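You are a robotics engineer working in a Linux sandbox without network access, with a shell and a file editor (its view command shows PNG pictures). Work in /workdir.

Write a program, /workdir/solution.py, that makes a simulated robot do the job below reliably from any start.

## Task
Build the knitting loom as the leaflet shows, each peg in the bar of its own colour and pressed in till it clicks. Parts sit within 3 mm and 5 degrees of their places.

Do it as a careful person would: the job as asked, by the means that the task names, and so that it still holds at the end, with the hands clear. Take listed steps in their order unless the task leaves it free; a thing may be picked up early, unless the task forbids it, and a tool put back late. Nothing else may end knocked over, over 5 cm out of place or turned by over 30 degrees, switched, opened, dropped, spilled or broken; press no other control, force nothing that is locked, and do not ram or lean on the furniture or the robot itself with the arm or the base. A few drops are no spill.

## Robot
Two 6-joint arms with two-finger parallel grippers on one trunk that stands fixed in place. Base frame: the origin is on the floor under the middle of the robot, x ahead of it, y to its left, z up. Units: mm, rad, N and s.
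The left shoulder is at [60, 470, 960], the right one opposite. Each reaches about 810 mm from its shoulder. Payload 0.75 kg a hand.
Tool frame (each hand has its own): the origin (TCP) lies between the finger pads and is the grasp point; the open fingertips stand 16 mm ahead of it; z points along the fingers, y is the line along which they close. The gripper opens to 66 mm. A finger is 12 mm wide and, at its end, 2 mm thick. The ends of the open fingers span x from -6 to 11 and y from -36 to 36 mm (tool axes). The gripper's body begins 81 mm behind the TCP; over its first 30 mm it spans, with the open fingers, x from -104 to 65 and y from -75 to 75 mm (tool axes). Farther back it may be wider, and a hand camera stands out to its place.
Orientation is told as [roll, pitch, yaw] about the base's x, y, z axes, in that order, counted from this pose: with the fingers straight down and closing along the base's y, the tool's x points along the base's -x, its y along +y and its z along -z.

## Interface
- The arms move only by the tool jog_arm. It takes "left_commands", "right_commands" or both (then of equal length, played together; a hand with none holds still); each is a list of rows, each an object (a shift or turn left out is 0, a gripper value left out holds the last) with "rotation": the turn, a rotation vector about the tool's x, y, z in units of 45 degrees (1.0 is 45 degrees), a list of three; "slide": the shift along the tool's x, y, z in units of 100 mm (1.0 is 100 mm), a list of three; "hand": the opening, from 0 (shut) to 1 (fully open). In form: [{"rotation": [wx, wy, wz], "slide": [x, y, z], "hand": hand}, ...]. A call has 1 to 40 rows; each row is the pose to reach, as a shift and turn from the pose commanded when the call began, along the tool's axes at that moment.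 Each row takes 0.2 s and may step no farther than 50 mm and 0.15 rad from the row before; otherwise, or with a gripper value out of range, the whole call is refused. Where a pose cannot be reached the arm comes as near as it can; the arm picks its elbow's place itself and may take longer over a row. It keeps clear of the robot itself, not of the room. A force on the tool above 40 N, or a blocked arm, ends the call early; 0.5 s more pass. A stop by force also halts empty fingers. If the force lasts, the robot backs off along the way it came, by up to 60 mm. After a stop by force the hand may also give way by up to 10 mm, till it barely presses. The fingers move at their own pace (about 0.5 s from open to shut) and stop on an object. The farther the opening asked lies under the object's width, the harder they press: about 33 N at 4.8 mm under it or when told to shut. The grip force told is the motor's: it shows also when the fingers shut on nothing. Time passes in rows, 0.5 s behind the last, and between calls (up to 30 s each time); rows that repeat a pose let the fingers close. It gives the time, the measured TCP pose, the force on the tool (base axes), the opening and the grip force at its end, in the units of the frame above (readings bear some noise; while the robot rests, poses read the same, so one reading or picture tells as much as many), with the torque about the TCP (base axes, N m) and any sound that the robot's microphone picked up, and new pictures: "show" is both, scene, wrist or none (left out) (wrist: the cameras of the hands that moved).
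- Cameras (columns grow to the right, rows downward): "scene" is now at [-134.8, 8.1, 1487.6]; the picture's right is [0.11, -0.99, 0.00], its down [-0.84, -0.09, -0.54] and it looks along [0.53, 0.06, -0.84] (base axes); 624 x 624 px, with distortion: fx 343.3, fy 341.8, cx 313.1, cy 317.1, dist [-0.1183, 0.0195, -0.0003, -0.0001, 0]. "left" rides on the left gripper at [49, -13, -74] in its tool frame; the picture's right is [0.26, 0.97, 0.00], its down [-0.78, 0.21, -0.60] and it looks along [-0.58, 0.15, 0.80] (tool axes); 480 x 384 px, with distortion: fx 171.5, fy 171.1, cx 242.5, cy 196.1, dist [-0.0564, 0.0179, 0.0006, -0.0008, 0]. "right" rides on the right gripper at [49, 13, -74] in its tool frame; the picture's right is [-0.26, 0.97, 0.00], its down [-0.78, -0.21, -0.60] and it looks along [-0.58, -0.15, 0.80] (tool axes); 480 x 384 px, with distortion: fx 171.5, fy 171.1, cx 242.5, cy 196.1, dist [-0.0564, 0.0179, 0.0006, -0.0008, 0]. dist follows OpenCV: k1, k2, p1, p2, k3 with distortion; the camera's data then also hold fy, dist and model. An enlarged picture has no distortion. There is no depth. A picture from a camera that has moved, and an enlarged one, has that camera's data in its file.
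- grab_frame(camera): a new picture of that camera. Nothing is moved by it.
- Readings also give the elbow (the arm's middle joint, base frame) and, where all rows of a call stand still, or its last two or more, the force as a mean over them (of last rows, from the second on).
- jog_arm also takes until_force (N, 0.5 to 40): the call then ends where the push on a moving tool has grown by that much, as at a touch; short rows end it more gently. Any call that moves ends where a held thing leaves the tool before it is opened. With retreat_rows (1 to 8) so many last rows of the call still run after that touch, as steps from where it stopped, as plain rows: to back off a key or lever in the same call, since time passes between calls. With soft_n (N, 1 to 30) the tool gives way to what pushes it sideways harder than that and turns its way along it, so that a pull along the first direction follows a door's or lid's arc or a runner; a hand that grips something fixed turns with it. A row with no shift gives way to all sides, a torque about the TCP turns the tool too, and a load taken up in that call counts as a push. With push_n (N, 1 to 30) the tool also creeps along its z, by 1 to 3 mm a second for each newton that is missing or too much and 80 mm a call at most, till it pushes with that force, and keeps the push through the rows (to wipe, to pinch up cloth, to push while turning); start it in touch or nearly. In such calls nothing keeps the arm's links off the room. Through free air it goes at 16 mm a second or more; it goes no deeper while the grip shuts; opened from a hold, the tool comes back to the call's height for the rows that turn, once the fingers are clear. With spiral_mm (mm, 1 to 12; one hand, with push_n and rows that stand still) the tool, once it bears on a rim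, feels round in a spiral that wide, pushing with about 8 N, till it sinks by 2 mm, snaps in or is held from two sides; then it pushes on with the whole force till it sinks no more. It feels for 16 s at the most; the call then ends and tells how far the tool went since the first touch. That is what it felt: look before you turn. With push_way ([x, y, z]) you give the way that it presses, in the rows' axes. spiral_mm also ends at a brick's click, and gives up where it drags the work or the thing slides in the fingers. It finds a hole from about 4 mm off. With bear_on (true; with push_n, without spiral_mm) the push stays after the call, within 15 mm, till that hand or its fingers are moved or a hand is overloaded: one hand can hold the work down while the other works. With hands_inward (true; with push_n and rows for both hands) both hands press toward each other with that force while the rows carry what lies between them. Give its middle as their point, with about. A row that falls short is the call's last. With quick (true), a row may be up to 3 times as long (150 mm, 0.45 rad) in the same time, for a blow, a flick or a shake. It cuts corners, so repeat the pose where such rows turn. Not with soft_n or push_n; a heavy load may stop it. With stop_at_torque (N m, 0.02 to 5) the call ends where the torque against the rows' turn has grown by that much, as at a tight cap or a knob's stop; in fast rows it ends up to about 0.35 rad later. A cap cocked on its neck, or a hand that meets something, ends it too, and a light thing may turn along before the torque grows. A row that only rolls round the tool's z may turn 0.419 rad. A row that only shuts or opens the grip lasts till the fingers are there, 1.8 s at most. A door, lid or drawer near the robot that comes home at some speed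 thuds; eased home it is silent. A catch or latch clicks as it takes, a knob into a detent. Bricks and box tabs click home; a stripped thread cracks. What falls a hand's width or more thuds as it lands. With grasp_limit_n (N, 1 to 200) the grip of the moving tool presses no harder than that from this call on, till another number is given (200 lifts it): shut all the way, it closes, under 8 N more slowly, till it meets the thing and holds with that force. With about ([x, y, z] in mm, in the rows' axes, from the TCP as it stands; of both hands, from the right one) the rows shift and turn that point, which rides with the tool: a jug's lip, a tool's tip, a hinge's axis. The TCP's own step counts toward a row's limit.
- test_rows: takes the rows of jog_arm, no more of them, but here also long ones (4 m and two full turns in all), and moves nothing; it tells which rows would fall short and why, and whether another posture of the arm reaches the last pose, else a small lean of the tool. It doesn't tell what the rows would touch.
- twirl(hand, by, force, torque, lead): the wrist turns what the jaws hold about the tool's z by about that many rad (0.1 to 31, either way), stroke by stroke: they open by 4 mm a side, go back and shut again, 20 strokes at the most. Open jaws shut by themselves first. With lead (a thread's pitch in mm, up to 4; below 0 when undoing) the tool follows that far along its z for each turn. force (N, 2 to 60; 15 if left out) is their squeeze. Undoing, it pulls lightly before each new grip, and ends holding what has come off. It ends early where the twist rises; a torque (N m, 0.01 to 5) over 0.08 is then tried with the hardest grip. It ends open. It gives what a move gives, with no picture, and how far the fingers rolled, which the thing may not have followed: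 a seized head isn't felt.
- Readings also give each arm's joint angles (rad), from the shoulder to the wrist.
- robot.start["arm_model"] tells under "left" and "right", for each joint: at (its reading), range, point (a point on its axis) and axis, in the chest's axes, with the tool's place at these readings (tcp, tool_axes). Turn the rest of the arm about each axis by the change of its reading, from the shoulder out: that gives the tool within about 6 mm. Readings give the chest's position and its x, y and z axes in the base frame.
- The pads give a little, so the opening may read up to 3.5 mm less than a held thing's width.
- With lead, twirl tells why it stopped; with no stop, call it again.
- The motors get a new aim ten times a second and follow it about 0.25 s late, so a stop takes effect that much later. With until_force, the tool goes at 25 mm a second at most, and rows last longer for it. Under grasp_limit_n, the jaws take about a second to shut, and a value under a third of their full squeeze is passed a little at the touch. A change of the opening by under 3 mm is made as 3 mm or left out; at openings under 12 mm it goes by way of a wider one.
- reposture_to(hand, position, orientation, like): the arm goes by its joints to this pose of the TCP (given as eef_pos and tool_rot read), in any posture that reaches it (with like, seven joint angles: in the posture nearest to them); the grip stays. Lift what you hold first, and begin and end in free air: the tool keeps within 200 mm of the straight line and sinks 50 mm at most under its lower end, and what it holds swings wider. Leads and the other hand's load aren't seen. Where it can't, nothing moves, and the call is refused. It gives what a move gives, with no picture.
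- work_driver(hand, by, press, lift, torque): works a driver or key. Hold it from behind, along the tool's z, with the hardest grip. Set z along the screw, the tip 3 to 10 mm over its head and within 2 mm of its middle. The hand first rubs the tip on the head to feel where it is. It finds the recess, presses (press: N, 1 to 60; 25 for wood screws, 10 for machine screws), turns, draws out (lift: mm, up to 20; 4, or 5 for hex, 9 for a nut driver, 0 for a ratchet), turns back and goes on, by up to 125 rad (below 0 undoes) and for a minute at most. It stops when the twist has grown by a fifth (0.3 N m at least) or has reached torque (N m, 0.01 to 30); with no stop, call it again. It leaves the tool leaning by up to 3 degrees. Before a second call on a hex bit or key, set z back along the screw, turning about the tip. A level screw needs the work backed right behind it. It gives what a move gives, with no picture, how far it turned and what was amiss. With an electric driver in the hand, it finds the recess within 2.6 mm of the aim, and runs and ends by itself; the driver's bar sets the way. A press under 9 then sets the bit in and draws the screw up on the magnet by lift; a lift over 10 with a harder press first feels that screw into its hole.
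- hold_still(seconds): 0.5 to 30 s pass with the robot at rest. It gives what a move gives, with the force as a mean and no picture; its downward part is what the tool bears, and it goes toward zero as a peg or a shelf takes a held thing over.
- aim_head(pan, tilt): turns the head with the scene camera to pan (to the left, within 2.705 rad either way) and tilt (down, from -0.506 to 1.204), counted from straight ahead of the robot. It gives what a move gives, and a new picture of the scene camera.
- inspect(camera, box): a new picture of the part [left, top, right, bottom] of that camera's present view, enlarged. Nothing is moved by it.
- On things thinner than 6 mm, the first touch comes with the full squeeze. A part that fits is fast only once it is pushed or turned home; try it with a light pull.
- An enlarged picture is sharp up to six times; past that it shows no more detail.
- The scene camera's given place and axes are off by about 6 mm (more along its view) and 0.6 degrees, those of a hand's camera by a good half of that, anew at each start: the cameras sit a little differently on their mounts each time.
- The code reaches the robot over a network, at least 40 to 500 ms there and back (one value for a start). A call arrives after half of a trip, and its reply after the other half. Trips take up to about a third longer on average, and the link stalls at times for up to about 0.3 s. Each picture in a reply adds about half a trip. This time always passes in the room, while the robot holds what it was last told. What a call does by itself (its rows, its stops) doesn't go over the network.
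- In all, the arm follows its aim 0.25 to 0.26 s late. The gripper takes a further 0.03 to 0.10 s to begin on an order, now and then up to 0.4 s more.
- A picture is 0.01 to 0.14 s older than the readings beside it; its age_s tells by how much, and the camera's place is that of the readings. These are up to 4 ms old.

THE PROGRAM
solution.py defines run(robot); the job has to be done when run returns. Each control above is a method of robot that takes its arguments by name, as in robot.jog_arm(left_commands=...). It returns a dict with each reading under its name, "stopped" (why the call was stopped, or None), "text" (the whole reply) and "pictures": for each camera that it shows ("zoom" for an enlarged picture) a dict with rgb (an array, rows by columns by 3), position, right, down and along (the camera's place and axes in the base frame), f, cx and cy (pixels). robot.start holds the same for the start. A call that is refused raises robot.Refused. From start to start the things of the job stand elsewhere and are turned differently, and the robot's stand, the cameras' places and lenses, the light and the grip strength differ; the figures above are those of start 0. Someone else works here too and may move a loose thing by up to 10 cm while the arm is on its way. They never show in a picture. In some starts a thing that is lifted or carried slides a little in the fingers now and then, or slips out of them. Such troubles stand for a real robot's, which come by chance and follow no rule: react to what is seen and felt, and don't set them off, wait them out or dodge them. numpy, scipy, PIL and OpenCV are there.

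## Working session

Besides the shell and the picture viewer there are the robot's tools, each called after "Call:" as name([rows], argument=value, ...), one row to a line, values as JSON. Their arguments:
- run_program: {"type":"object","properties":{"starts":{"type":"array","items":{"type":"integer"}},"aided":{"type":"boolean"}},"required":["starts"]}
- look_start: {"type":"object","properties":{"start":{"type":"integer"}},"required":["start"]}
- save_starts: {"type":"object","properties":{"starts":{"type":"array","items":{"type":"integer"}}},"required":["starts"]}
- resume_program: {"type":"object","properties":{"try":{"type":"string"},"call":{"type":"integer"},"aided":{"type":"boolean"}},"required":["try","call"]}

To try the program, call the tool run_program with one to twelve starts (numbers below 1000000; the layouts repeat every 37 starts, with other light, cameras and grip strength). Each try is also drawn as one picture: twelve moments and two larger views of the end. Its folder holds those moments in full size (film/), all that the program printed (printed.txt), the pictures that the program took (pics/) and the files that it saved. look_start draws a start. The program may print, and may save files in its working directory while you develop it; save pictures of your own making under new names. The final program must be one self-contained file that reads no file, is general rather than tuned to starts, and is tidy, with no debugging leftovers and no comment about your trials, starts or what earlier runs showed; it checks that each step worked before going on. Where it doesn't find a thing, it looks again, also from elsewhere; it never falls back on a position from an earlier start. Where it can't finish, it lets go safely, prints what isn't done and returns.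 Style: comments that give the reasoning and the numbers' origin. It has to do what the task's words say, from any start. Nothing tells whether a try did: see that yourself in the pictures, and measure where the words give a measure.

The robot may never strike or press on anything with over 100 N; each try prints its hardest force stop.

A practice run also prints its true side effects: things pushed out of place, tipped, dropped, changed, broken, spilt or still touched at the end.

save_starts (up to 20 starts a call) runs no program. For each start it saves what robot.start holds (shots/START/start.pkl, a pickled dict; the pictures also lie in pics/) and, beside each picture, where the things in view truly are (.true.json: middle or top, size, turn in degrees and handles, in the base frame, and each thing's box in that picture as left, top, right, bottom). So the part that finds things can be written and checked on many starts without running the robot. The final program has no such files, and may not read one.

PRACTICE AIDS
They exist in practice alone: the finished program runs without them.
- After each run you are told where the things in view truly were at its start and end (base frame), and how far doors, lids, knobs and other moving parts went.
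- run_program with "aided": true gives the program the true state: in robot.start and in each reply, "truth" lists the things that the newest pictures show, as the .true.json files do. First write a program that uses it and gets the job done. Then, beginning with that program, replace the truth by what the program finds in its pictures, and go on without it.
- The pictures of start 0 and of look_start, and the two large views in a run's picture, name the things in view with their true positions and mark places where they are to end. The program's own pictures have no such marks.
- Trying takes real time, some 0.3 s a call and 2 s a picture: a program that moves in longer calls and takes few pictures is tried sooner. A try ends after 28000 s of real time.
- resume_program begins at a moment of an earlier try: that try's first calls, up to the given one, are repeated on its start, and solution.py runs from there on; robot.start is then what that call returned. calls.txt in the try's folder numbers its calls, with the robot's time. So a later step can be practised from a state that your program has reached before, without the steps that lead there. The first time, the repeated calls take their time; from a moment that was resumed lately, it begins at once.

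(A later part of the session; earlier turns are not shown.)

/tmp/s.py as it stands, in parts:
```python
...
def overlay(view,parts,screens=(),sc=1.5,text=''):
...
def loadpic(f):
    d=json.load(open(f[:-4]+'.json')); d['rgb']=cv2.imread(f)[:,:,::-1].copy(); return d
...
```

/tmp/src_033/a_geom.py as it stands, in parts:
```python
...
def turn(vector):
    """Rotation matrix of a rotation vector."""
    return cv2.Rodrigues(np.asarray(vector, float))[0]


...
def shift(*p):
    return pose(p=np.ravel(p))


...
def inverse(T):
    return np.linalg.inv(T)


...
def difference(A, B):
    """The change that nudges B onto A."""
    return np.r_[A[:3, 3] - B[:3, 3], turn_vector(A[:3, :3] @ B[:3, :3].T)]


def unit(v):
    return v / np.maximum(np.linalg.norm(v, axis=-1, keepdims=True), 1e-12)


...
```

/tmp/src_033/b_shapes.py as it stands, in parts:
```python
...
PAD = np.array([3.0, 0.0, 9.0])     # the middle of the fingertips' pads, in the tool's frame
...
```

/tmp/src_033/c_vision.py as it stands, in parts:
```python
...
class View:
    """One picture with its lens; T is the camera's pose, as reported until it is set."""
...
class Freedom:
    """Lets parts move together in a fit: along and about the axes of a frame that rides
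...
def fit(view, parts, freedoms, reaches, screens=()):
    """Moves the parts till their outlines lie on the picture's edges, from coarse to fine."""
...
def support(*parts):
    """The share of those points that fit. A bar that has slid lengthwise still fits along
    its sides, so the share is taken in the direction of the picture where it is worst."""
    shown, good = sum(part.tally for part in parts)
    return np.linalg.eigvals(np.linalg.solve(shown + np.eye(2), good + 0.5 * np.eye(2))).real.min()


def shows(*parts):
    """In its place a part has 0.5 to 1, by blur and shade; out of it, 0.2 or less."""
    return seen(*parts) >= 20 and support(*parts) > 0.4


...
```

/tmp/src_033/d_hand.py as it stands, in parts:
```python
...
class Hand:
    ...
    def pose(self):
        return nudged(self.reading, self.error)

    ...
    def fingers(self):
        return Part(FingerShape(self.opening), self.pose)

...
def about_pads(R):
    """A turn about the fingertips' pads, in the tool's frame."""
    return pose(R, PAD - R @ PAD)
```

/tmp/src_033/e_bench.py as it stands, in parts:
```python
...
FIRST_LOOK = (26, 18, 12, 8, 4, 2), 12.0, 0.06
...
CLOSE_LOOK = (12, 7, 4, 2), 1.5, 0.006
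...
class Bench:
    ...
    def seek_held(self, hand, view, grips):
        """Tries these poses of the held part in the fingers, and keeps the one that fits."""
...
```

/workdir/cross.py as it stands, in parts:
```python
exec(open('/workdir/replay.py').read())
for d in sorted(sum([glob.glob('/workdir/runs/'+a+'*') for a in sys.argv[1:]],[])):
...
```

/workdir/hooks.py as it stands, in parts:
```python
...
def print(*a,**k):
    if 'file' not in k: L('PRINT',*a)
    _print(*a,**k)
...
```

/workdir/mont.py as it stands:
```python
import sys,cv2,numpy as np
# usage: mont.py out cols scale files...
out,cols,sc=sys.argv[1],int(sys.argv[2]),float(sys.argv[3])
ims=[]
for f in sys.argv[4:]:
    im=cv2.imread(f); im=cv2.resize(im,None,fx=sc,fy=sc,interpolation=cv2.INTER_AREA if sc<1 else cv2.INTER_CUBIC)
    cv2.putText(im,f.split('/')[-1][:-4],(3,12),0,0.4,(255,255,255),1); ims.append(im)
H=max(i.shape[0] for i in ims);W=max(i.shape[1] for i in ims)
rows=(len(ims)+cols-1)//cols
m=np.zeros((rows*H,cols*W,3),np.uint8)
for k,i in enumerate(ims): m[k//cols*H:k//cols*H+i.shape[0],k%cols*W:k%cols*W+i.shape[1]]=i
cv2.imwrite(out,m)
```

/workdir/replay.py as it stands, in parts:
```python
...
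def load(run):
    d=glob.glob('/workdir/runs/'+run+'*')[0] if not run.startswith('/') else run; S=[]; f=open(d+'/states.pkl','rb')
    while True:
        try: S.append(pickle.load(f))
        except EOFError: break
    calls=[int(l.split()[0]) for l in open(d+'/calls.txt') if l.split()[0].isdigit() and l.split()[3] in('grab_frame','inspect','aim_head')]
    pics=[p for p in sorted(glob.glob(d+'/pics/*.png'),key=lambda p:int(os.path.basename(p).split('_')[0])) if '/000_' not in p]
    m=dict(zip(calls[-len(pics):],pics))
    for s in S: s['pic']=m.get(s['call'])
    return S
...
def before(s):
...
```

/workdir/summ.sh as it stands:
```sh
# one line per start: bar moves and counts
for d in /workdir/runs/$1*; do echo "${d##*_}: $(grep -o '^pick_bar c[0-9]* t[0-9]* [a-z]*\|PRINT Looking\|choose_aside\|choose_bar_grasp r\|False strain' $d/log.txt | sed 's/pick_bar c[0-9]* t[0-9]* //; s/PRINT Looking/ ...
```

```bash
cd /workdir && sh summ.sh 033; python3 cross.py 033 032; grep -h "seek_held" runs/033*/log.txt | cut -c1-150 | awk '{print}' | head -100
```

```text
start0: yellow> teal pink yellow purple~> purple  | pink 1.1 0.9 0.4 | NO 0 END calls 453 clock 897.9 real 903
start10: yellow> teal pink pink yellow purple  | pink 1.6 1.1 1.9 0.6 | NO 0 END calls 476 clock 778.9 real 834
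start11: yellow> teal pink pink pink yellow purple !> !> yellow> yellow purple !  | pink 1.4 1.7 1.5 5.1 1.8 1.2 0.7 | NO 2 END calls 785 clock 1461.8 real 1556
start12: yellow> teal yellow(R)> pink pink yellow(R) !> pink yellow(R) !> yellow(R) purple~> purple  | pink 1.3 2.2 1.4 1.6 1.2 | NO 6 END calls 659 clock 1110.2 real 1107
start14: yellow> pink> teal pink pink yellow purple~> purple  | pink 1.2 0.9 0.5 | NO 1 END calls 536 clock 919.3 real 941
start17: yellow> teal pink pink yellow purple~> purple  | pink 1.7 1.2 0.5 | NO 2 END calls 515 clock 833.9 real 880
start19: yellow> pink> teal pink yellow purple~> purple  | pink 1.1 0.3 0.5 | NO 0 END calls 479 clock 856.0 real 906
start38: yellow> teal pink pink yellow purple~> purple  | pink 2.7 1.4 1.9 0.2 | NO 0 END calls 566 clock 895.5 real 976
start40: yellow> teal pink pink yellow purple~> purple  | pink 1.7 1.3 0.4 | NO 0 END calls 536 clock 927.0 real 970
start44: yellow> teal pink pink yellow !> pink yellow purple~> purple  | pink 1.4 1.2 2.3 1.6 1.8 0.5 | NO 3 END calls 556 clock 961.7 real 1001
start5: yellow> teal ! teal pink pink pink yellow !> pink pink yellow purple  | pink 1.5 2.0 1.7 2.8 2.4 1.2 1.6 0.4 | NO 2 END calls 634 clock 1058.5 real 1080
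start53: yellow> teal pink pink pink yellow purple~> purple ! yellow> yellow purple !> !> yellow> pink yellow purple  | pink 1.2 2.2 1.6 2.0 0.7 0.9 5.5 2.9 1.0 0.4 | NO 6 END calls 861 clock 1371.2 real 1439
start12 243 r yel near al  0.32 ac  0.23 far al -1.05 ac -0.38 h 12.2 12.9 -> al  0.00 h  3.2  3.9 ->  0.2  0.9
start12 260 l pur near al  0.17 ac  0.76 far al -0.72 ac -0.83 h 11.2 10.9 -> al -0.18 h  5.1  4.9 ->  0.6  0.5
_start2 35 l yel near al  1.32 ac  0.00 far al -0.12 ac -0.49 h 11.8 11.3 -> al  0.04 h  5.1  4.9 ->  0.0 -0.2
_start2 52 l pur near al -1.04 ac -0.00 far al -0.03 ac -0.54 h 12.0 12.1 -> al -1.27 h  3.1  3.1 ->  0.9  1.0
_start0 31 l yel near al  0.63 ac  0.25 far al  0.52 ac  0.34 h 12.2 12.1 -> al  0.11 h  5.2  5.1 ->  0.3  0.2
_start0 50 l pur near al  0.13 ac -0.62 far al  0.54 ac  0.11 h 12.5 12.2 -> al  0.32 h  5.4  5.1 ->  0.2  0.0
start10 39 l yel near al  0.67 ac  0.32 far al  0.40 ac  0.97 h 12.2 11.7 -> al -0.13 h  5.5  4.8 ->  1.0  0.4
start10 50 l pur near al  0.60 ac  0.37 far al  0.30 ac -0.01 h 11.6 11.4 -> al -0.20 h  3.2  3.0 ->  0.8  0.4
start11 54 l yel near al  1.29 ac -0.02 far al -0.03 ac  0.57 h 13.1 13.4 -> al  0.13 h  4.2  4.5 ->  0.5  1.0
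start11 68 l pur near al -0.54 ac -0.34 far al  0.68 ac -0.64 h 11.4 11.1 -> al -0.86 h  8.5  9.5 -> 23.1 22.8
start11 74 l pur near al -0.60 ac -0.22 far al -0.66 ac -0.65 h 11.3 11.6 -> al -1.05 h  8.7  9.4 -> 
start11 117 l yel near al  0.29 ac  0.44 far al -0.69 ac -0.15 h 10.9 10.5 -> al -0.01 h  4.2  4.0 ->  1.4  1.2
start11 130 l pur near al -0.12 ac  0.10 far al -0.76 ac -0.06 h 13.6 13.3 -> al -0.02 h  3.4  3.3 ->  0.8  1.0
start12 51 r yel near al  1.51 ac  0.14 far al  0.52 ac -0.54 h 12.2 12.1 -> al  1.18 h  6.2  6.9 -> NO
start12 79 r yel near al  1.71 ac  0.28 far al  0.19 ac -0.35 h 12.2 11.7 -> al  1.21 h  6.9  7.5 -> NO
start12 99 r yel near al  0.09 ac  0.07 far al  1.50 ac -0.61 h 12.4 12.5 -> al  0.01 h  4.2  4.1 ->  0.6  0.1
start12 117 l pur near al  0.50 ac -0.08 far al -0.29 ac -0.23 h 12.6 12.9 -> al -0.07 h  3.1  2.8 ->  0.5  0.3
start14 52 l yel near al  0.43 ac  0.05 far al  0.35 ac  0.08 h 13.1 12.6 -> al  0.06 h  3.9  3.2 ->  1.5  0.8
start14 74 l pur near al -0.05 ac  0.75 far al -0.79 ac -0.48 h 10.6 10.5 -> al -0.15 h  5.8  5.9 ->  0.3  0.7
start17 50 l yel near al  0.26 ac -0.06 far al  0.17 ac  0.03 h 12.1 12.1 -> al -0.10 h  3.5  3.1 ->  1.2  1.0
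start17 75 l pur near al  0.51 ac -0.18 far al -0.47 ac  0.39 h 12.4 12.4 -> al  0.28 h  5.9  5.8 ->  0.2  0.1
start19 37 l yel near al  0.34 ac  0.32 far al  1.05 ac -0.32 h 11.4 10.9 -> al  0.03 h  5.9  4.8 ->  1.6  1.2
start19 57 l pur near al -0.35 ac  0.29 far al -0.19 ac -0.40 h 11.9 12.3 -> al  0.01 h  4.2  4.5 ->  0.4  0.7
start38 64 l yel near al  1.72 ac  0.24 far al -0.45 ac -0.17 h 11.9 11.2 -> al  0.39 h  7.4  7.7 -> 22.5 22.8
start38 69 l yel near al  0.91 ac -0.25 far al  0.66 ac  0.20 h 12.1 11.9 -> al  0.09 h  5.4  5.3 ->  1.2  1.0
start38 88 l pur near al  0.90 ac  0.05 far al  0.14 ac -0.06 h 11.6 12.0 -> al  0.28 h  4.1  4.0 ->  1.3  1.2
start40 47 l yel near al  0.23 ac  0.04 far al  0.27 ac -0.23 h 11.8 12.1 -> al  0.13 h  3.2  3.6 ->  0.3  0.7
start40 71 l pur near al -0.08 ac  0.46 far al -0.26 ac -0.99 h 11.1 11.2 -> al  0.15 h  5.6  6.2 ->  0.2  0.7
start44 42 l yel near al  1.40 ac -0.04 far al -0.15 ac  0.10 h 12.6 12.3 -> al  2.64 h  7.4  7.2 -> NO
start44 68 l yel near al  1.49 ac -0.12 far al  0.19 ac -0.04 h 12.2 12.0 -> al  2.81 h  7.8  7.6 -> 22.6 21.8
start44 72 l yel near al  0.47 ac -0.14 far al  1.18 ac  0.04 h 12.0 11.9 -> al  0.08 h  5.0  4.9 -> -0.1  0.1
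start44 91 l pur near al  0.98 ac -0.15 far al  0.94 ac  0.15 h 12.0 12.0 -> al  0.22 h  5.3  5.3 -> -0.2 -0.4
_start5 59 l yel near al  1.13 ac -0.30 far al  0.57 ac  0.93 h 11.4 11.1 -> al  2.08 h  8.3  8.3 -> 22.7 22.4
_start5 63 l yel near al  1.84 ac  0.16 far al -0.14 ac  0.01 h 12.7 12.4 -> al  2.78 h  8.3  8.3 -> 
_start5 99 l yel near al  0.54 ac  0.36 far al  0.35 ac  0.27 h 12.3 12.1 -> al  0.02 h  4.1  3.5 ->  1.0  0.5
_start5 111 l pur near al  0.30 ac  0.05 far al  0.53 ac -0.63 h 12.7 12.7 -> al  0.12 h  2.5  2.3 ->  0.3  0.4
start53 73 l yel near al  0.68 ac -0.30 far al  0.36 ac -0.05 h 12.3 12.4 -> al  0.14 h  4.0  4.0 ->  1.3  1.3
start53 111 l yel near al  0.74 ac  0.11 far al -0.09 ac  0.52 h 11.8 11.6 -> al  0.06 h  3.6  2.7 ->  0.3 -0.7
start53 127 l pur near al -0.47 ac  0.48 far al -0.46 ac -0.42 h 12.0 12.1 -> al -0.67 h  7.8  6.9 -> 21.5 20.9
start53 140 l pur near al -0.56 ac  1.11 far al -1.06 ac -0.61 h 13.3 12.4 -> al -1.15 h  8.3  7.5 -> 
start53 181 l yel near al  0.86 ac -0.09 far al  0.19 ac -0.12 h 13.3 13.3 -> al  0.06 h  4.7  4.4 ->  0.3  0.1
start53 196 l pur near al  1.34 ac  0.33 far al -0.62 ac -0.39 h 10.3 10.2 -> al -0.10 h  7.4  7.4 ->  0.4  0.4
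      seek_held 227:0.99 [ 2.8   0.02 19.83] x[57.3  -0.15  0.04] z[  0.04   0.62 -57.3 ] w19.0 
      seek_held 230:0.95 [ 2.71  0.04 18.9 ] x[-57.3    0.06   0.25] z[ -0.25   0.11 -57.3 ] w18.7 
      seek_held 211:0.93 [ 6.68  0.06 17.46] x[-54.78   0.01  16.81] z[-16.81  -0.27 -54.78] w18.7 
      seek_held 225:0.99 [ 1.89  0.1  18.68] x[57.3  -0.18  0.08] z[  0.08   0.23 -57.3 ] w18.7 
      seek_held 237:0.97 [ 7.74  0.34 20.98] x[ 48.01  -0.17 -31.28] z[-31.28  -0.64 -48.01] w18.7 
      seek_held 219:0.93 [ 5.49  0.1  19.4 ] x[56.62 -0.01 -8.79] z[ -8.79  -0.15 -56.62] w18.7 
      seek_held 202:0.94 [ 2.08  0.07 17.22] x[-57.3   -0.23  -0.44] z[  0.44   0.79 -57.29] w19.2 
      seek_held 208:0.96 [ 2.86  0.01 18.21] x[-57.3   -0.17  -0.66] z[  0.66   0.16 -57.3 ] w19.0 
      seek_held 211:0.99 [ 5.97 -0.01 18.73] x[-56.66  -0.13   8.54] z[ -8.54   0.63 -56.66] w19.0 
      seek_held 212:0.99 [ 5.51  0.05 20.12] x[-56.72  -0.44   8.14] z[ -8.14   0.1  -56.72] w19.0 
      seek_held 212:0.97 [ 4.83 -0.01 20.26] x[-56.66  -0.34   8.54] z[ -8.54   0.52 -56.66] w19.0 
      seek_held 175:0.79 [-1.63 -0.01 23.56] x[-51.66  -0.51  24.79] z[-24.79  -0.05 -51.66] w19.4 
      seek_held 187:0.87 [ 1.18 -0.13 17.27] x[57.3   0.13  0.06] z[  0.06  -0.09 -57.3 ] w18.8 
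      seek_held 204:0.99 [ 3.53 -0.22 19.7 ] x[-57.29  -0.17  -0.77] z[  0.77  -0.29 -57.29] w18.8 
      seek_held 206:0.99 [ 6.65 -0.26 22.86] x[-56.69  -0.06   8.37] z[ -8.37   0.15 -56.69] w18.8 
      seek_held 202:0.99 [ 1.95 -0.26 19.04] x[-57.3   -0.2   -0.56] z[  0.56  -0.   -57.3 ] w18.8 
      seek_held 201:0.99 [ 2.64 -0.27 17.81] x[-57.3   -0.42  -0.36] z[  0.37  -0.21 -57.3 ] w18.8 
      seek_held 201:0.99 [ 5.27 -0.16 18.93] x[56.7   0.07 -8.29] z[ -8.29   0.05 -56.7 ] w18.8 
      seek_held 191:0.43 [-2.68  1.94 26.08] x[-50.79   1.83  26.46] z[-26.46   0.59 -50.82] w19.2 
      seek_held 188:0.98 [ 0.43 -0.18 19.04] x[57.3   0.31 -0.4 ] z[ -0.4    0.25 -57.3 ] w18.8 
      seek_held 198:0.92 [ 3.11 -0.11 18.05] x[57.3  -0.01  0.11] z[  0.11   0.83 -57.29] w19.2 
      seek_held 192:0.93 [ 2.9  -0.12 17.73] x[-57.3   -0.19  -0.64] z[  0.65  -0.36 -57.3 ] w18.8 
      seek_held 203:0.95 [ 1.95  0.09 17.31] x[57.3   0.35  0.2 ] z[  0.2    0.23 -57.3 ] w18.9 
      seek_held 211:0.99 [ 2.36  0.01 19.59] x[-57.3    0.16   0.46] z[ -0.46   0.13 -57.3 ] w18.9 
      seek_held 204:0.85 [ 1.18 -0.42 18.39] x[-57.3    0.1   -0.22] z[  0.22   0.69 -57.3 ] w18.9 
      seek_held 198:0.99 [ 6.41  0.01 18.53] x[-56.65  -0.04   8.58] z[ -8.58   0.27 -56.65] w18.9 
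      seek_held 205:0.99 [ 3.96 -0.   19.  ] x[-57.3   -0.02  -0.05] z[  0.05   0.2  -57.3 ] w18.9 
      seek_held 214:0.99 [-4.74 -0.03 22.96] x[-54.77   0.25  16.83] z[-16.83  -0.09 -54.77] w19.3 
      seek_held 203:0.99 [ 4.09  0.02 17.61] x[-57.3    0.17  -0.08] z[  0.08   0.2  -57.3 ] w18.9 
      seek_held 217:0.99 [-4.54 -0.09 23.39] x[ 54.75   0.38 -16.9 ] z[-16.9   -0.15 -54.75] w19.3 
      seek_held 214:0.99 [-4.47  0.01 23.42] x[-54.72   0.08  17.  ] z[-17.    -0.19 -54.72] w19.3 
      seek_held 219:0.97 [-4.89  0.45 22.35] x[-51.66   0.84  24.79] z[-24.79  -0.07 -51.66] w19.4 
      seek_held 193:0.95 [ 0.61  0.03 18.2 ] x[-57.3   -0.14  -0.11] z[  0.11   0.08 -57.3 ] w18.9 
      seek_held 197:0.99 [ 2.35  0.1  19.86] x[-57.3   -0.21  -0.54] z[  0.54   0.74 -57.29] w18.9 
      seek_held 202:0.97 [ 6.8   0.25 18.96] x[-54.64  -0.74  17.23] z[-17.23  -0.75 -54.64] w18.9 
      seek_held 195:0.99 [ 4.83  0.21 18.58] x[-56.68  -0.18   8.41] z[ -8.41  -0.   -56.68] w18.9 
      seek_held 201:0.97 [ 4.6   0.08 18.81] x[-56.68  -0.13   8.42] z[ -8.42   0.14 -56.68] w18.9 
      seek_held 197:0.99 [ 5.    0.15 18.77] x[-56.66  -0.26   8.51] z[ -8.51  -0.09 -56.66] w18.9 
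      seek_held 196:0.99 [ 2.41  0.14 18.51] x[-57.3   -0.27  -0.48] z[  0.48   0.   -57.3 ] w18.9 
      seek_held 191:0.95 [ 0.14 -0.1  26.39] x[ 47.52   0.96 -32.01] z[-32.02   0.32 -47.52] w19.3 
      seek_held 195:0.96 [ 4.2   0.15 18.4 ] x[56.7   0.33 -8.24] z[ -8.23  -0.26 -56.7 ] w18.9 
      seek_held 217:0.93 [ 2.31 -0.01 18.47] x[57.3   0.12  0.08] z[  0.08   0.46 -57.3 ] w18.7 
      seek_held 221:0.97 [ 1.82  0.04 17.21] x[-57.3    0.03   0.12] z[ -0.12  -0.11 -57.3 ] w18.7 
      seek_held 199:0.84 [-4.76  0.06 20.88] x[-54.7   -0.04  17.05] z[-17.05   0.02 -54.7 ] w19.1 
      seek_held 222:0.87 [ 5.24 -0.02 19.24] x[-56.65  -0.03   8.63] z[ -8.63   0.34 -56.65] w18.7 
      seek_held 219:0.99 [ 2.74  0.09 19.03] x[57.3  -0.09  0.1 ] z[  0.1   -0.17 -57.3 ] w18.7 
      seek_held 144:0.01 [ 8.98 -0.05 19.55] x[-43.75  -1.56  36.97] z[-36.98  -0.1  -43.77] w19.1 
      seek_held 220:0.91 [ 4.51  0.19 18.44] x[-56.65  -0.15   8.59] z[ -8.59  -0.04 -56.65] w18.9 
      seek_held 226:0.96 [ 1.45 -0.04 19.44] x[-57.3    0.17   0.04] z[ -0.04   0.18 -57.3 ] w18.9 
      seek_held 230:0.99 [ 2.7   0.06 18.33] x[-57.3    0.3   -0.15] z[  0.15   0.08 -57.3 ] w18.9 
      seek_held 223:0.98 [ 3.42  0.06 19.54] x[-57.3    0.13   0.1 ] z[ -0.1   -0.13 -57.3 ] w18.9 
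      seek_held 210:0.99 [ 5.42  0.05 19.93] x[-56.63   0.02   8.73] z[ -8.73  -0.02 -56.63] w18.9 
      seek_held 227:0.96 [ 2.98  0.   19.31] x[-57.29   0.22   0.97] z[ -0.97   0.04 -57.29] w18.9 
      seek_held 247:0.96 [ 9.76  0.26 35.78] x[-45.25  -0.51  35.15] z[-35.14  -0.65 -45.25] w20.2 
      seek_held 204:0.99 [ 5.56  0.11 19.65] x[-56.81  -0.     7.46] z[ -7.46   0.13 -56.81] w18.9 
      seek_held 198:0.98 [ 2.64  0.09 19.02] x[-57.3    0.11  -0.22] z[  0.22   0.27 -57.3 ] w18.9 
      seek_held 208:0.97 [ 2.72  0.02 20.08] x[-57.3    0.01  -0.3 ] z[  0.3   -0.11 -57.3 ] w18.9 
      seek_held 203:0.98 [ 7.01  0.08 17.12] x[-54.63  -0.09  17.3 ] z[-17.29  -0.31 -54.63] w18.9 
      seek_held 205:0.99 [ 4.93  0.04 19.47] x[-56.72  -0.26   8.16] z[ -8.16  -0.13 -56.72] w18.9 
      seek_held 206:0.97 [ 4.35  0.05 19.58] x[-56.73  -0.33   8.03] z[ -8.03   0.07 -56.73] w18.9 
      seek_held 135:0.04 [-2.91  1.05 27.06] x[ 48.55  -0.09 -30.43] z[-30.43   0.28 -48.55] w19.2 
      seek_held 201:0.42 [ 6.08  1.7  22.06] x[56.51 -0.02 -9.48] z[ -9.48  -0.54 -56.51] w18.9 
      seek_held 218:0.97 [ 2.2   0.06 19.35] x[57.3  -0.02  0.18] z[  0.18   0.3  -57.3 ] w19.0 
      seek_held 221:0.99 [ 2.31  0.05 18.38] x[-57.3   -0.15  -0.02] z[  0.02  -0.05 -57.3 ] w19.0 
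      seek_held 216:0.87 [ 3.27  0.06 16.86] x[-56.7   -0.03   8.25] z[ -8.25   0.05 -56.7 ] w19.0 
      seek_held 209:0.90 [ 4.75  0.06 18.57] x[-56.65   0.33   8.62] z[ -8.62   0.07 -56.65] w19.0 
      seek_held 217:0.94 [ 2.47  0.13 17.77] x[57.3  -0.08 -0.18] z[ -0.18   0.53 -57.3 ] w19.0 
      seek_held 224:0.88 [11.6   0.15 15.02] x[ 47.87  -0.14 -31.49] z[-31.49   0.07 -47.87] w19.3 
      seek_held 200:0.94 [-8.    0.58 21.98] x[56.8  -0.09 -7.58] z[ -7.58  -0.5  -56.79] w19.3 
      seek_held 202:0.97 [ 3.41 -0.12 19.28] x[-57.3    0.02  -0.  ] z[  0.     0.25 -57.3 ] w18.9 
      seek_held 206:0.98 [ 3.03 -0.19 19.38] x[-57.3    0.17   0.05] z[ -0.05   0.09 -57.3 ] w18.9 
      seek_held 195:0.91 [ 7.65 -0.25 19.12] x[-54.79   0.03  16.77] z[-16.77   0.18 -54.79] w18.9 
      seek_held 205:0.99 [ 3.26 -0.21 18.72] x[-57.3    0.3   -0.02] z[  0.02  -0.04 -57.3 ] w18.9 
      seek_held 203:0.85 [ 3.19 -0.1  18.89] x[-57.3    0.36   0.02] z[ -0.02  -0.04 -57.3 ] w18.9 
      seek_held 205:0.97 [ 3.05 -0.23 18.07] x[-57.3    0.27  -0.1 ] z[  0.1    0.22 -57.3 ] w18.9 
      seek_held 203:0.99 [ 3.26 -0.19 19.22] x[-57.3   -0.05  -0.16] z[  0.16  -0.13 -57.3 ] w18.9 
      seek_held 225:0.97 [-4.95  0.1  23.41] x[-51.77   1.18  24.53] z[-24.53  -0.08 -51.78] w19.6 
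      seek_held 196:0.93 [ 2.87 -0.11 18.3 ] x[-57.3    0.22   0.55] z[ -0.55  -0.28 -57.3 ] w18.9 
      seek_held 196:0.99 [ 3.03  0.07 18.82] x[-57.3    0.03  -0.01] z[  0.01   0.64 -57.3 ] w18.9 
      seek_held 199:0.99 [ 3.5   0.05 18.68] x[-57.3   -0.02  -0.33] z[  0.33   0.34 -57.3 ] w18.9 
      seek_held 200:0.98 [-4.07 -0.01 19.9 ] x[-54.82  -0.59  16.66] z[-16.66   0.03 -54.82] w19.2 
      seek_held 190:0.98 [ 5.53  0.04 16.95] x[-56.71   0.03   8.22] z[ -8.22   0.03 -56.71] w18.9 
      seek_held 194:0.96 [ 4.54  0.06 18.88] x[-56.66  -0.32   8.56] z[ -8.56  -0.08 -56.66] w18.9 
      seek_held 197:0.92 [ 2.15  0.21 17.77] x[57.3   0.09  0.  ] z[  0.     0.25 -57.3 ] w18.9 
      seek_held 195:0.99 [ 6.48  0.09 20.43] x[-56.67  -0.29   8.44] z[ -8.44   0.   -56.68] w18.9 
      seek_held 192:0.74 [ 4.42 -0.14 16.83] x[-56.74  -0.89   7.93] z[ -7.95   1.12 -56.73] w18.9 
      seek_held 198:0.99 [ 1.58  0.05 17.04] x[57.3   0.39  0.  ] z[  0.    -0.01 -57.3 ] w18.9 
      seek_held 194:0.89 [-4.58  0.74 23.4 ] x[-51.97   0.75  24.13] z[-24.13  -0.04 -51.97] w19.2 
      seek_held 160:0.94 [ 1.63  0.12 17.69] x[57.3  -0.27 -0.09] z[ -0.09  -0.01 -57.3 ] w18.8 
      seek_held 164:0.99 [ 2.58  0.09 18.03] x[-57.3    0.07  -0.17] z[  0.17  -0.   -57.3 ] w18.8 
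      seek_held 166:0.97 [ 5.65 -0.04 19.64] x[-56.72   0.26   8.12] z[ -8.12   0.35 -56.72] w18.8 
      seek_held 172:0.98 [-5.26 -0.03 22.07] x[-56.7   -0.39   8.27] z[ -8.27   0.04 -56.7 ] w19.1 
      seek_held 155:0.84 [ 4.79 -0.17 18.58] x[-56.81  -0.99   7.39] z[ -7.39   0.03 -56.82] w18.8 
      seek_held 163:0.89 [ 3.55  0.09 18.92] x[57.3  -0.55 -0.11] z[ -0.11   0.83 -57.29] w19.1 
      seek_held 171:0.85 [-6.4   0.41 26.19] x[-47.91   1.36  31.41] z[-31.41   0.25 -47.92] w19.1 
      seek_held 155:0.44 [12.7   0.78 18.55] x[57.27 -0.43 -1.87] z[ -1.87   0.35 -57.27] w19.1 
      seek_held 174:0.96 [-4.43  0.17 20.8 ] x[ 54.66  -0.28 -17.18] z[-17.18  -0.06 -54.66] w19.1 
      seek_held 131:0.64 [-3.84  2.83 26.51] x[-53.32   2.65  20.82] z[-20.84   0.14 -53.38] w19.1 
      seek_held 157:0.39 [-2.31  3.2  27.23] x[-51.75   3.47  24.36] z[-24.39   0.26 -51.85] w19.1 
      seek_held 144:0.33 [-7.54  1.01 23.62] x[-54.97  -0.11  16.18] z[-16.18  -0.58 -54.97] w19.1 
```

```bash
cd /workdir && cat > held.py <<'EOF'
exec(open('/workdir/replay.py').read())
def cases(prefixes):
    for d in sorted(sum([glob.glob('/workdir/runs/'+a+'*') for a in prefixes],[])):
        S=load(d); pics=[p for p in sorted(glob.glob(d+'/pics/*.png'),key=lambda p:int(os.path.basename(p).split('_')[0]))]
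        for i,(a,b) in enumerate(zip(S,S[1:])):
            if max(a['pre']['held'])<0 and a['pre']['side'] and b['pre']['side'] and 0<=max(b['pre']['held'])<4:
                k=max(b['pre']['held']); pic=pics[pics.index(a['pic'])+1]
                bench,hand,v,fo,look=before(b)
                hand.grip=inverse(a['pose'])@a['parts'][k][2] if a['parts'][k][0]==hand.held.name else None
                view=View(loadpic(pic),b['gain']); view.T=hand.pose@hand.camera
                yield d[-7:],i+1,bench,hand,view,b['pre']['eye']['grip']
def show(g): return '%s x%s z%s'%(g[:3,3].round(1),(g[:3,0]*57.3).round(1),(g[:3,2]*57.3).round(1))
if __name__=='__main__':
    ims=[]
    for name,i,bench,hand,view,old in cases(sys.argv[1:]):
        g0=hand.grip.copy(); t=time.time(); square_grip(bench,hand,view)
        s=support(hand.held); d=difference(hand.grip,old)
        if s<.85 or abs(d[:3]).max()>.5:
            print(name,i,hand.held.name,'%.2f'%s,'w',hand.opening,'start',show(g0),'new',show(hand.grip),'old',show(old),'%.1fs'%(time.time()-t))
            ims.append(overlay(view,[hand.held],[hand.fingers()],2,f'{name} {i} {s:.2f}')[100:700,200:760])
    for k,im in enumerate(ims): cv2.imwrite(f'/tmp/h{k:02d}.png',im)
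EOF
cat > /tmp/sg.py <<'EOF'
def square_grip(bench,hand,view):
    across = hand.grip[:3, 1] * np.sign(hand.grip[1, 1])
    askew = unit(np.cross(across, (0, 1, 0))) * np.arccos(min(across[1], 1))
    grips = [about_pads(turn(askew * share)) @ hand.grip for share in (1, 0.7, 0.4, 0)]
    bench.seek_held(hand, view, grips)
    fit(view,[hand.held],[Freedom([hand.held],[1e-3]*3+[0]*3)],(2,),[hand.fingers()])
EOF
sed -i "1a exec(open('/tmp/sg.py').read())" held.py; rm -f /tmp/h??.png; time python3 held.py 033; python3 mont.py m.png 4 0.8 /tmp/h??.png
```

```text
start11 61 purple bar 0.40 w 19.2 start [-3.8  3.4 22. ] x[-51.7  -0.3  24.6] z[-24.6  -0.5 -51.7] new [-2.7  2.  26.2] x[-50.8   1.9  26.5] z[-26.5   0.5 -50.8] old [-2.7  1.9 26.1] x[-50.8   1.8  26.5] z[-26.5   0.6 -50.8] 0.2s
start17 28 pink bar 0.83 w 19.1 start [-5.4 -0.9 21.1] x[-54.8   0.1  16.6] z[-16.6   0.1 -54.8] new [-4.8  0.1 20.9] x[-54.7  -0.   17. ] z[-17.    0.  -54.7] old [-4.8  0.1 20.9] x[-54.7  -0.   17.1] z[-17.1   0.  -54.7] 0.2s
start17 57 purple bar 0.78 w 19.1 start [13.  -0.6 17.7] x[-33.   41.2  22.3] z[-36.4  -5.4 -43.9] new [ 9.  -0.1 19.5] x[-43.7  -1.6  37. ] z[-37.   -0.2 -43.8] old [ 9.  -0.  19.5] x[-43.7  -1.6  37. ] z[-37.   -0.1 -43.8] 0.2s
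start38 76 purple bar 0.78 w 19.2 start [ 0.6 -5.8 25.2] x[ 42.4  29.9 -24.3] z[-31.2   5.4 -47.8] new [-2.6  0.7 26.2] x[ 48.3  -0.4 -30.8] z[-30.8   0.1 -48.3] old [-2.9  1.1 27.1] x[ 48.5  -0.1 -30.4] z[-30.4   0.3 -48.5] 0.2s
start38 84 purple bar 0.73 w 18.9 start [ 4.6  1.  18.9] x[56.7  0.2 -8.4] z[ -8.4  -0.2 -56.7] new [ 4.9  0.3 18.8] x[56.8  0.7 -7.7] z[ -7.7  -0.  -56.8] old [ 6.1  1.7 22.1] x[56.5 -0.  -9.5] z[ -9.5  -0.5 -56.5] 0.2s
_start5 106 purple bar 0.02 w 19.2 start [-4.1  4.4 22.8] x[-51.8  -0.1  24.5] z[-24.4  -0.7 -51.8] new [-4.1  4.4 22.8] x[-51.8  -0.1  24.5] z[-24.4  -0.7 -51.8] old [-4.6  0.7 23.4] x[-52.    0.8  24.1] z[-24.1  -0.  -52. ] 0.2s
start53 80 purple bar 0.49 w 19.1 start [-1.3 -4.  23.2] x[-41.  -29.8  26.7] z[-31.2  -0.3 -48.1] new [-5.5  1.8 28.6] x[-47.2   2.2  32.5] z[-32.4   1.2 -47.2] old [-6.4  0.4 26.2] x[-47.9   1.4  31.4] z[-31.4   0.2 -47.9] 0.2s
start53 93 yellow bar 0.98 w 19.1 start [12.3  2.1 18.8] x[57.3  0.2  0.6] z[  0.6  -0.3 -57.3] new [13.7  0.2 16.8] x[57.3  0.4  0.4] z[  0.4   0.2 -57.3] old [12.7  0.8 18.5] x[57.3 -0.4 -1.9] z[ -1.9   0.3 -57.3] 0.2s
start53 118 purple bar 0.56 w 19.1 start [-5.5  2.8 21.1] x[-54.8   0.2  16.7] z[-16.7  -0.3 -54.8] new [-3.9  2.7 26.3] x[-53.5   2.5  20.5] z[-20.5   0.2 -53.5] old [-3.8  2.8 26.5] x[-53.3   2.6  20.8] z[-20.8   0.1 -53.4] 0.2s
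real	0m13.244s
user	0m12.183s
sys	0m0.406s
```

```bash
cd /workdir && cat > /tmp/sg.py <<'EOF'
def square_grip(bench,hand,view):
    across = hand.grip[:3, 1] * np.sign(hand.grip[1, 1])
    askew = unit(np.cross(across, (0, 1, 0))) * np.arccos(min(across[1], 1))
    grips = [about_pads(turn(askew * share)) @ hand.grip for share in (1, 0.7, 0.4, 0)]
    grips = [shift(g[:3,1]*(g[:3,1]@(PAD-g[:3,3])))@g for g in grips]
    part, best = hand.held, (0.0, hand.grip,0)
    for k,(grip,reaches) in enumerate(product(grips,(CLOSE_LOOK[0],FIRST_LOOK[0]))):
        part.T = hand.pose @ grip
        give = Freedom([part], GIVE, hand.pose @ shift(PAD))
        fit(view, [part], [give], reaches, [hand.fingers()])
        if shows(part) and support(part) > best[0]:
            best = support(part), inverse(hand.pose) @ part.T,k
        if best[0] > 0.85:
            break
    hand.grip = best[1]
    part.T = hand.pose @ hand.grip
    if best[2]: print('   k',best[2])
    fit(view,[hand.held],[Freedom([hand.held],[1e-3]*3+[0]*3)],(2,),[hand.fingers()])
GIVE=[4, .4, 4, 0.012, 0.15, 0.03]
EOF
rm -f /tmp/h??.png; time python3 held.py 033 032 031; python3 mont.py m.png 4 0.8 /tmp/h??.png
```

```text
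   k 6
_start2 43 purple bar 0.85 w 19.4 start [-3.6  3.4 23.6] x[-51.7   0.   24.8] z[-24.8   0.1 -51.7] new [-3.9  0.3 23.6] x[-51.7   1.2  24.7] z[-24.7   0.9 -51.7] old [-4.3  1.2 24.4] x[-51.8   1.1  24.5] z[-24.6  -2.3 -51.7] 0.3s
_start0 38 purple bar 0.84 w 18.7 start [10.4  1.2 20. ] x[ 42.7  29.7 -24. ] z[-30.9   5.6 -47.9] new [ 7.4  0.4 21.5] x[ 48.1  -0.1 -31.2] z[-31.2  -0.5 -48.1] old [ 7.7  0.3 21. ] x[ 48.   -0.2 -31.3] z[-31.3  -0.6 -48. ] 0.0s
start11 61 purple bar 0.94 w 19.2 start [-3.8  3.4 22. ] x[-51.7  -0.3  24.6] z[-24.6  -0.5 -51.7] new [-3.9  0.  22.1] x[-51.7   0.7  24.6] z[-24.6  -0.1 -51.8] old [-2.7  1.9 26.1] x[-50.8   1.8  26.5] z[-26.5   0.6 -50.8] 0.0s
start17 28 pink bar 0.84 w 19.1 start [-5.4 -0.9 21.1] x[-54.8   0.1  16.6] z[-16.6   0.1 -54.8] new [-4.8  0.1 20.9] x[-54.7  -0.   17. ] z[-17.    0.  -54.7] old [-4.8  0.1 20.9] x[-54.7  -0.   17.1] z[-17.1   0.  -54.7] 0.3s
start17 57 purple bar 0.81 w 19.1 start [13.  -0.6 17.7] x[-33.   41.2  22.3] z[-36.4  -5.4 -43.9] new [ 9.  -0.1 19.5] x[-43.7  -1.6  37. ] z[-37.   -0.1 -43.8] old [ 9.  -0.  19.5] x[-43.7  -1.6  37. ] z[-37.   -0.1 -43.8] 0.3s
   k 1
start38 76 purple bar 0.99 w 19.2 start [ 0.6 -5.8 25.2] x[ 42.4  29.9 -24.3] z[-31.2   5.4 -47.8] new [-2.   0.3 25.2] x[ 47.9  -0.9 -31.4] z[-31.4   0.3 -47.9] old [-2.9  1.1 27.1] x[ 48.5  -0.1 -30.4] z[-30.4   0.3 -48.5] 0.0s
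   k 1
start38 84 purple bar 0.84 w 18.9 start [ 4.6  1.  18.9] x[56.7  0.2 -8.4] z[ -8.4  -0.2 -56.7] new [ 4.9  0.1 18.6] x[56.7  0.4 -8.5] z[ -8.5   0.4 -56.7] old [ 6.1  1.7 22.1] x[56.5 -0.  -9.5] z[ -9.5  -0.5 -56.5] 0.3s
start40 62 purple bar 0.98 w 19.3 start [-6.9  1.1 21.4] x[56.7 -0.3 -8.1] z[ -8.1  -0.6 -56.7] new [-7.2  0.4 21.1] x[56.7 -0.1 -8. ] z[ -8.   -0.7 -56.7] old [-8.   0.6 22. ] x[56.8 -0.1 -7.6] z[ -7.6  -0.5 -56.8] 0.0s
_start5 106 purple bar 0.84 w 19.2 start [-4.1  4.4 22.8] x[-51.8  -0.1  24.5] z[-24.4  -0.7 -51.8] new [-4.3  0.5 22.9] x[-51.9   0.8  24.3] z[-24.3   0.1 -51.9] old [-4.6  0.7 23.4] x[-52.    0.8  24.1] z[-24.1  -0.  -52. ] 0.0s
start53 48 pink bar 0.99 w 18.8 start [ 4.8 -2.9 19.5] x[-56.7   0.2   8.4] z[ -8.4   0.2 -56.7] new [ 5.   0.1 19.1] x[-56.7  -0.7   8.3] z[ -8.3  -0.2 -56.7] old [ 4.8 -0.2 18.6] x[-56.8  -1.    7.4] z[ -7.4   0.  -56.8] 0.0s
   k 1
start53 93 yellow bar 0.98 w 19.1 start [12.3  2.1 18.8] x[57.3  0.2  0.6] z[  0.6  -0.3 -57.3] new [13.8  0.1 16.5] x[57.3  0.4  0.5] z[  0.5   0.3 -57.3] old [12.7  0.8 18.5] x[57.3 -0.4 -1.9] z[ -1.9   0.3 -57.3] 0.0s
   k 7
start53 118 purple bar 0.57 w 19.1 start [-5.5  2.8 21.1] x[-54.8   0.2  16.7] z[-16.7  -0.3 -54.8] new [-6.2  0.3 20.9] x[-55.1   0.3  15.6] z[-15.6  -0.4 -55.1] old [-3.8  2.8 26.5] x[-53.3   2.6  20.8] z[-20.8   0.1 -53.4] 0.2s
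real	0m12.292s
user	0m12.057s
sys	0m0.234s
```

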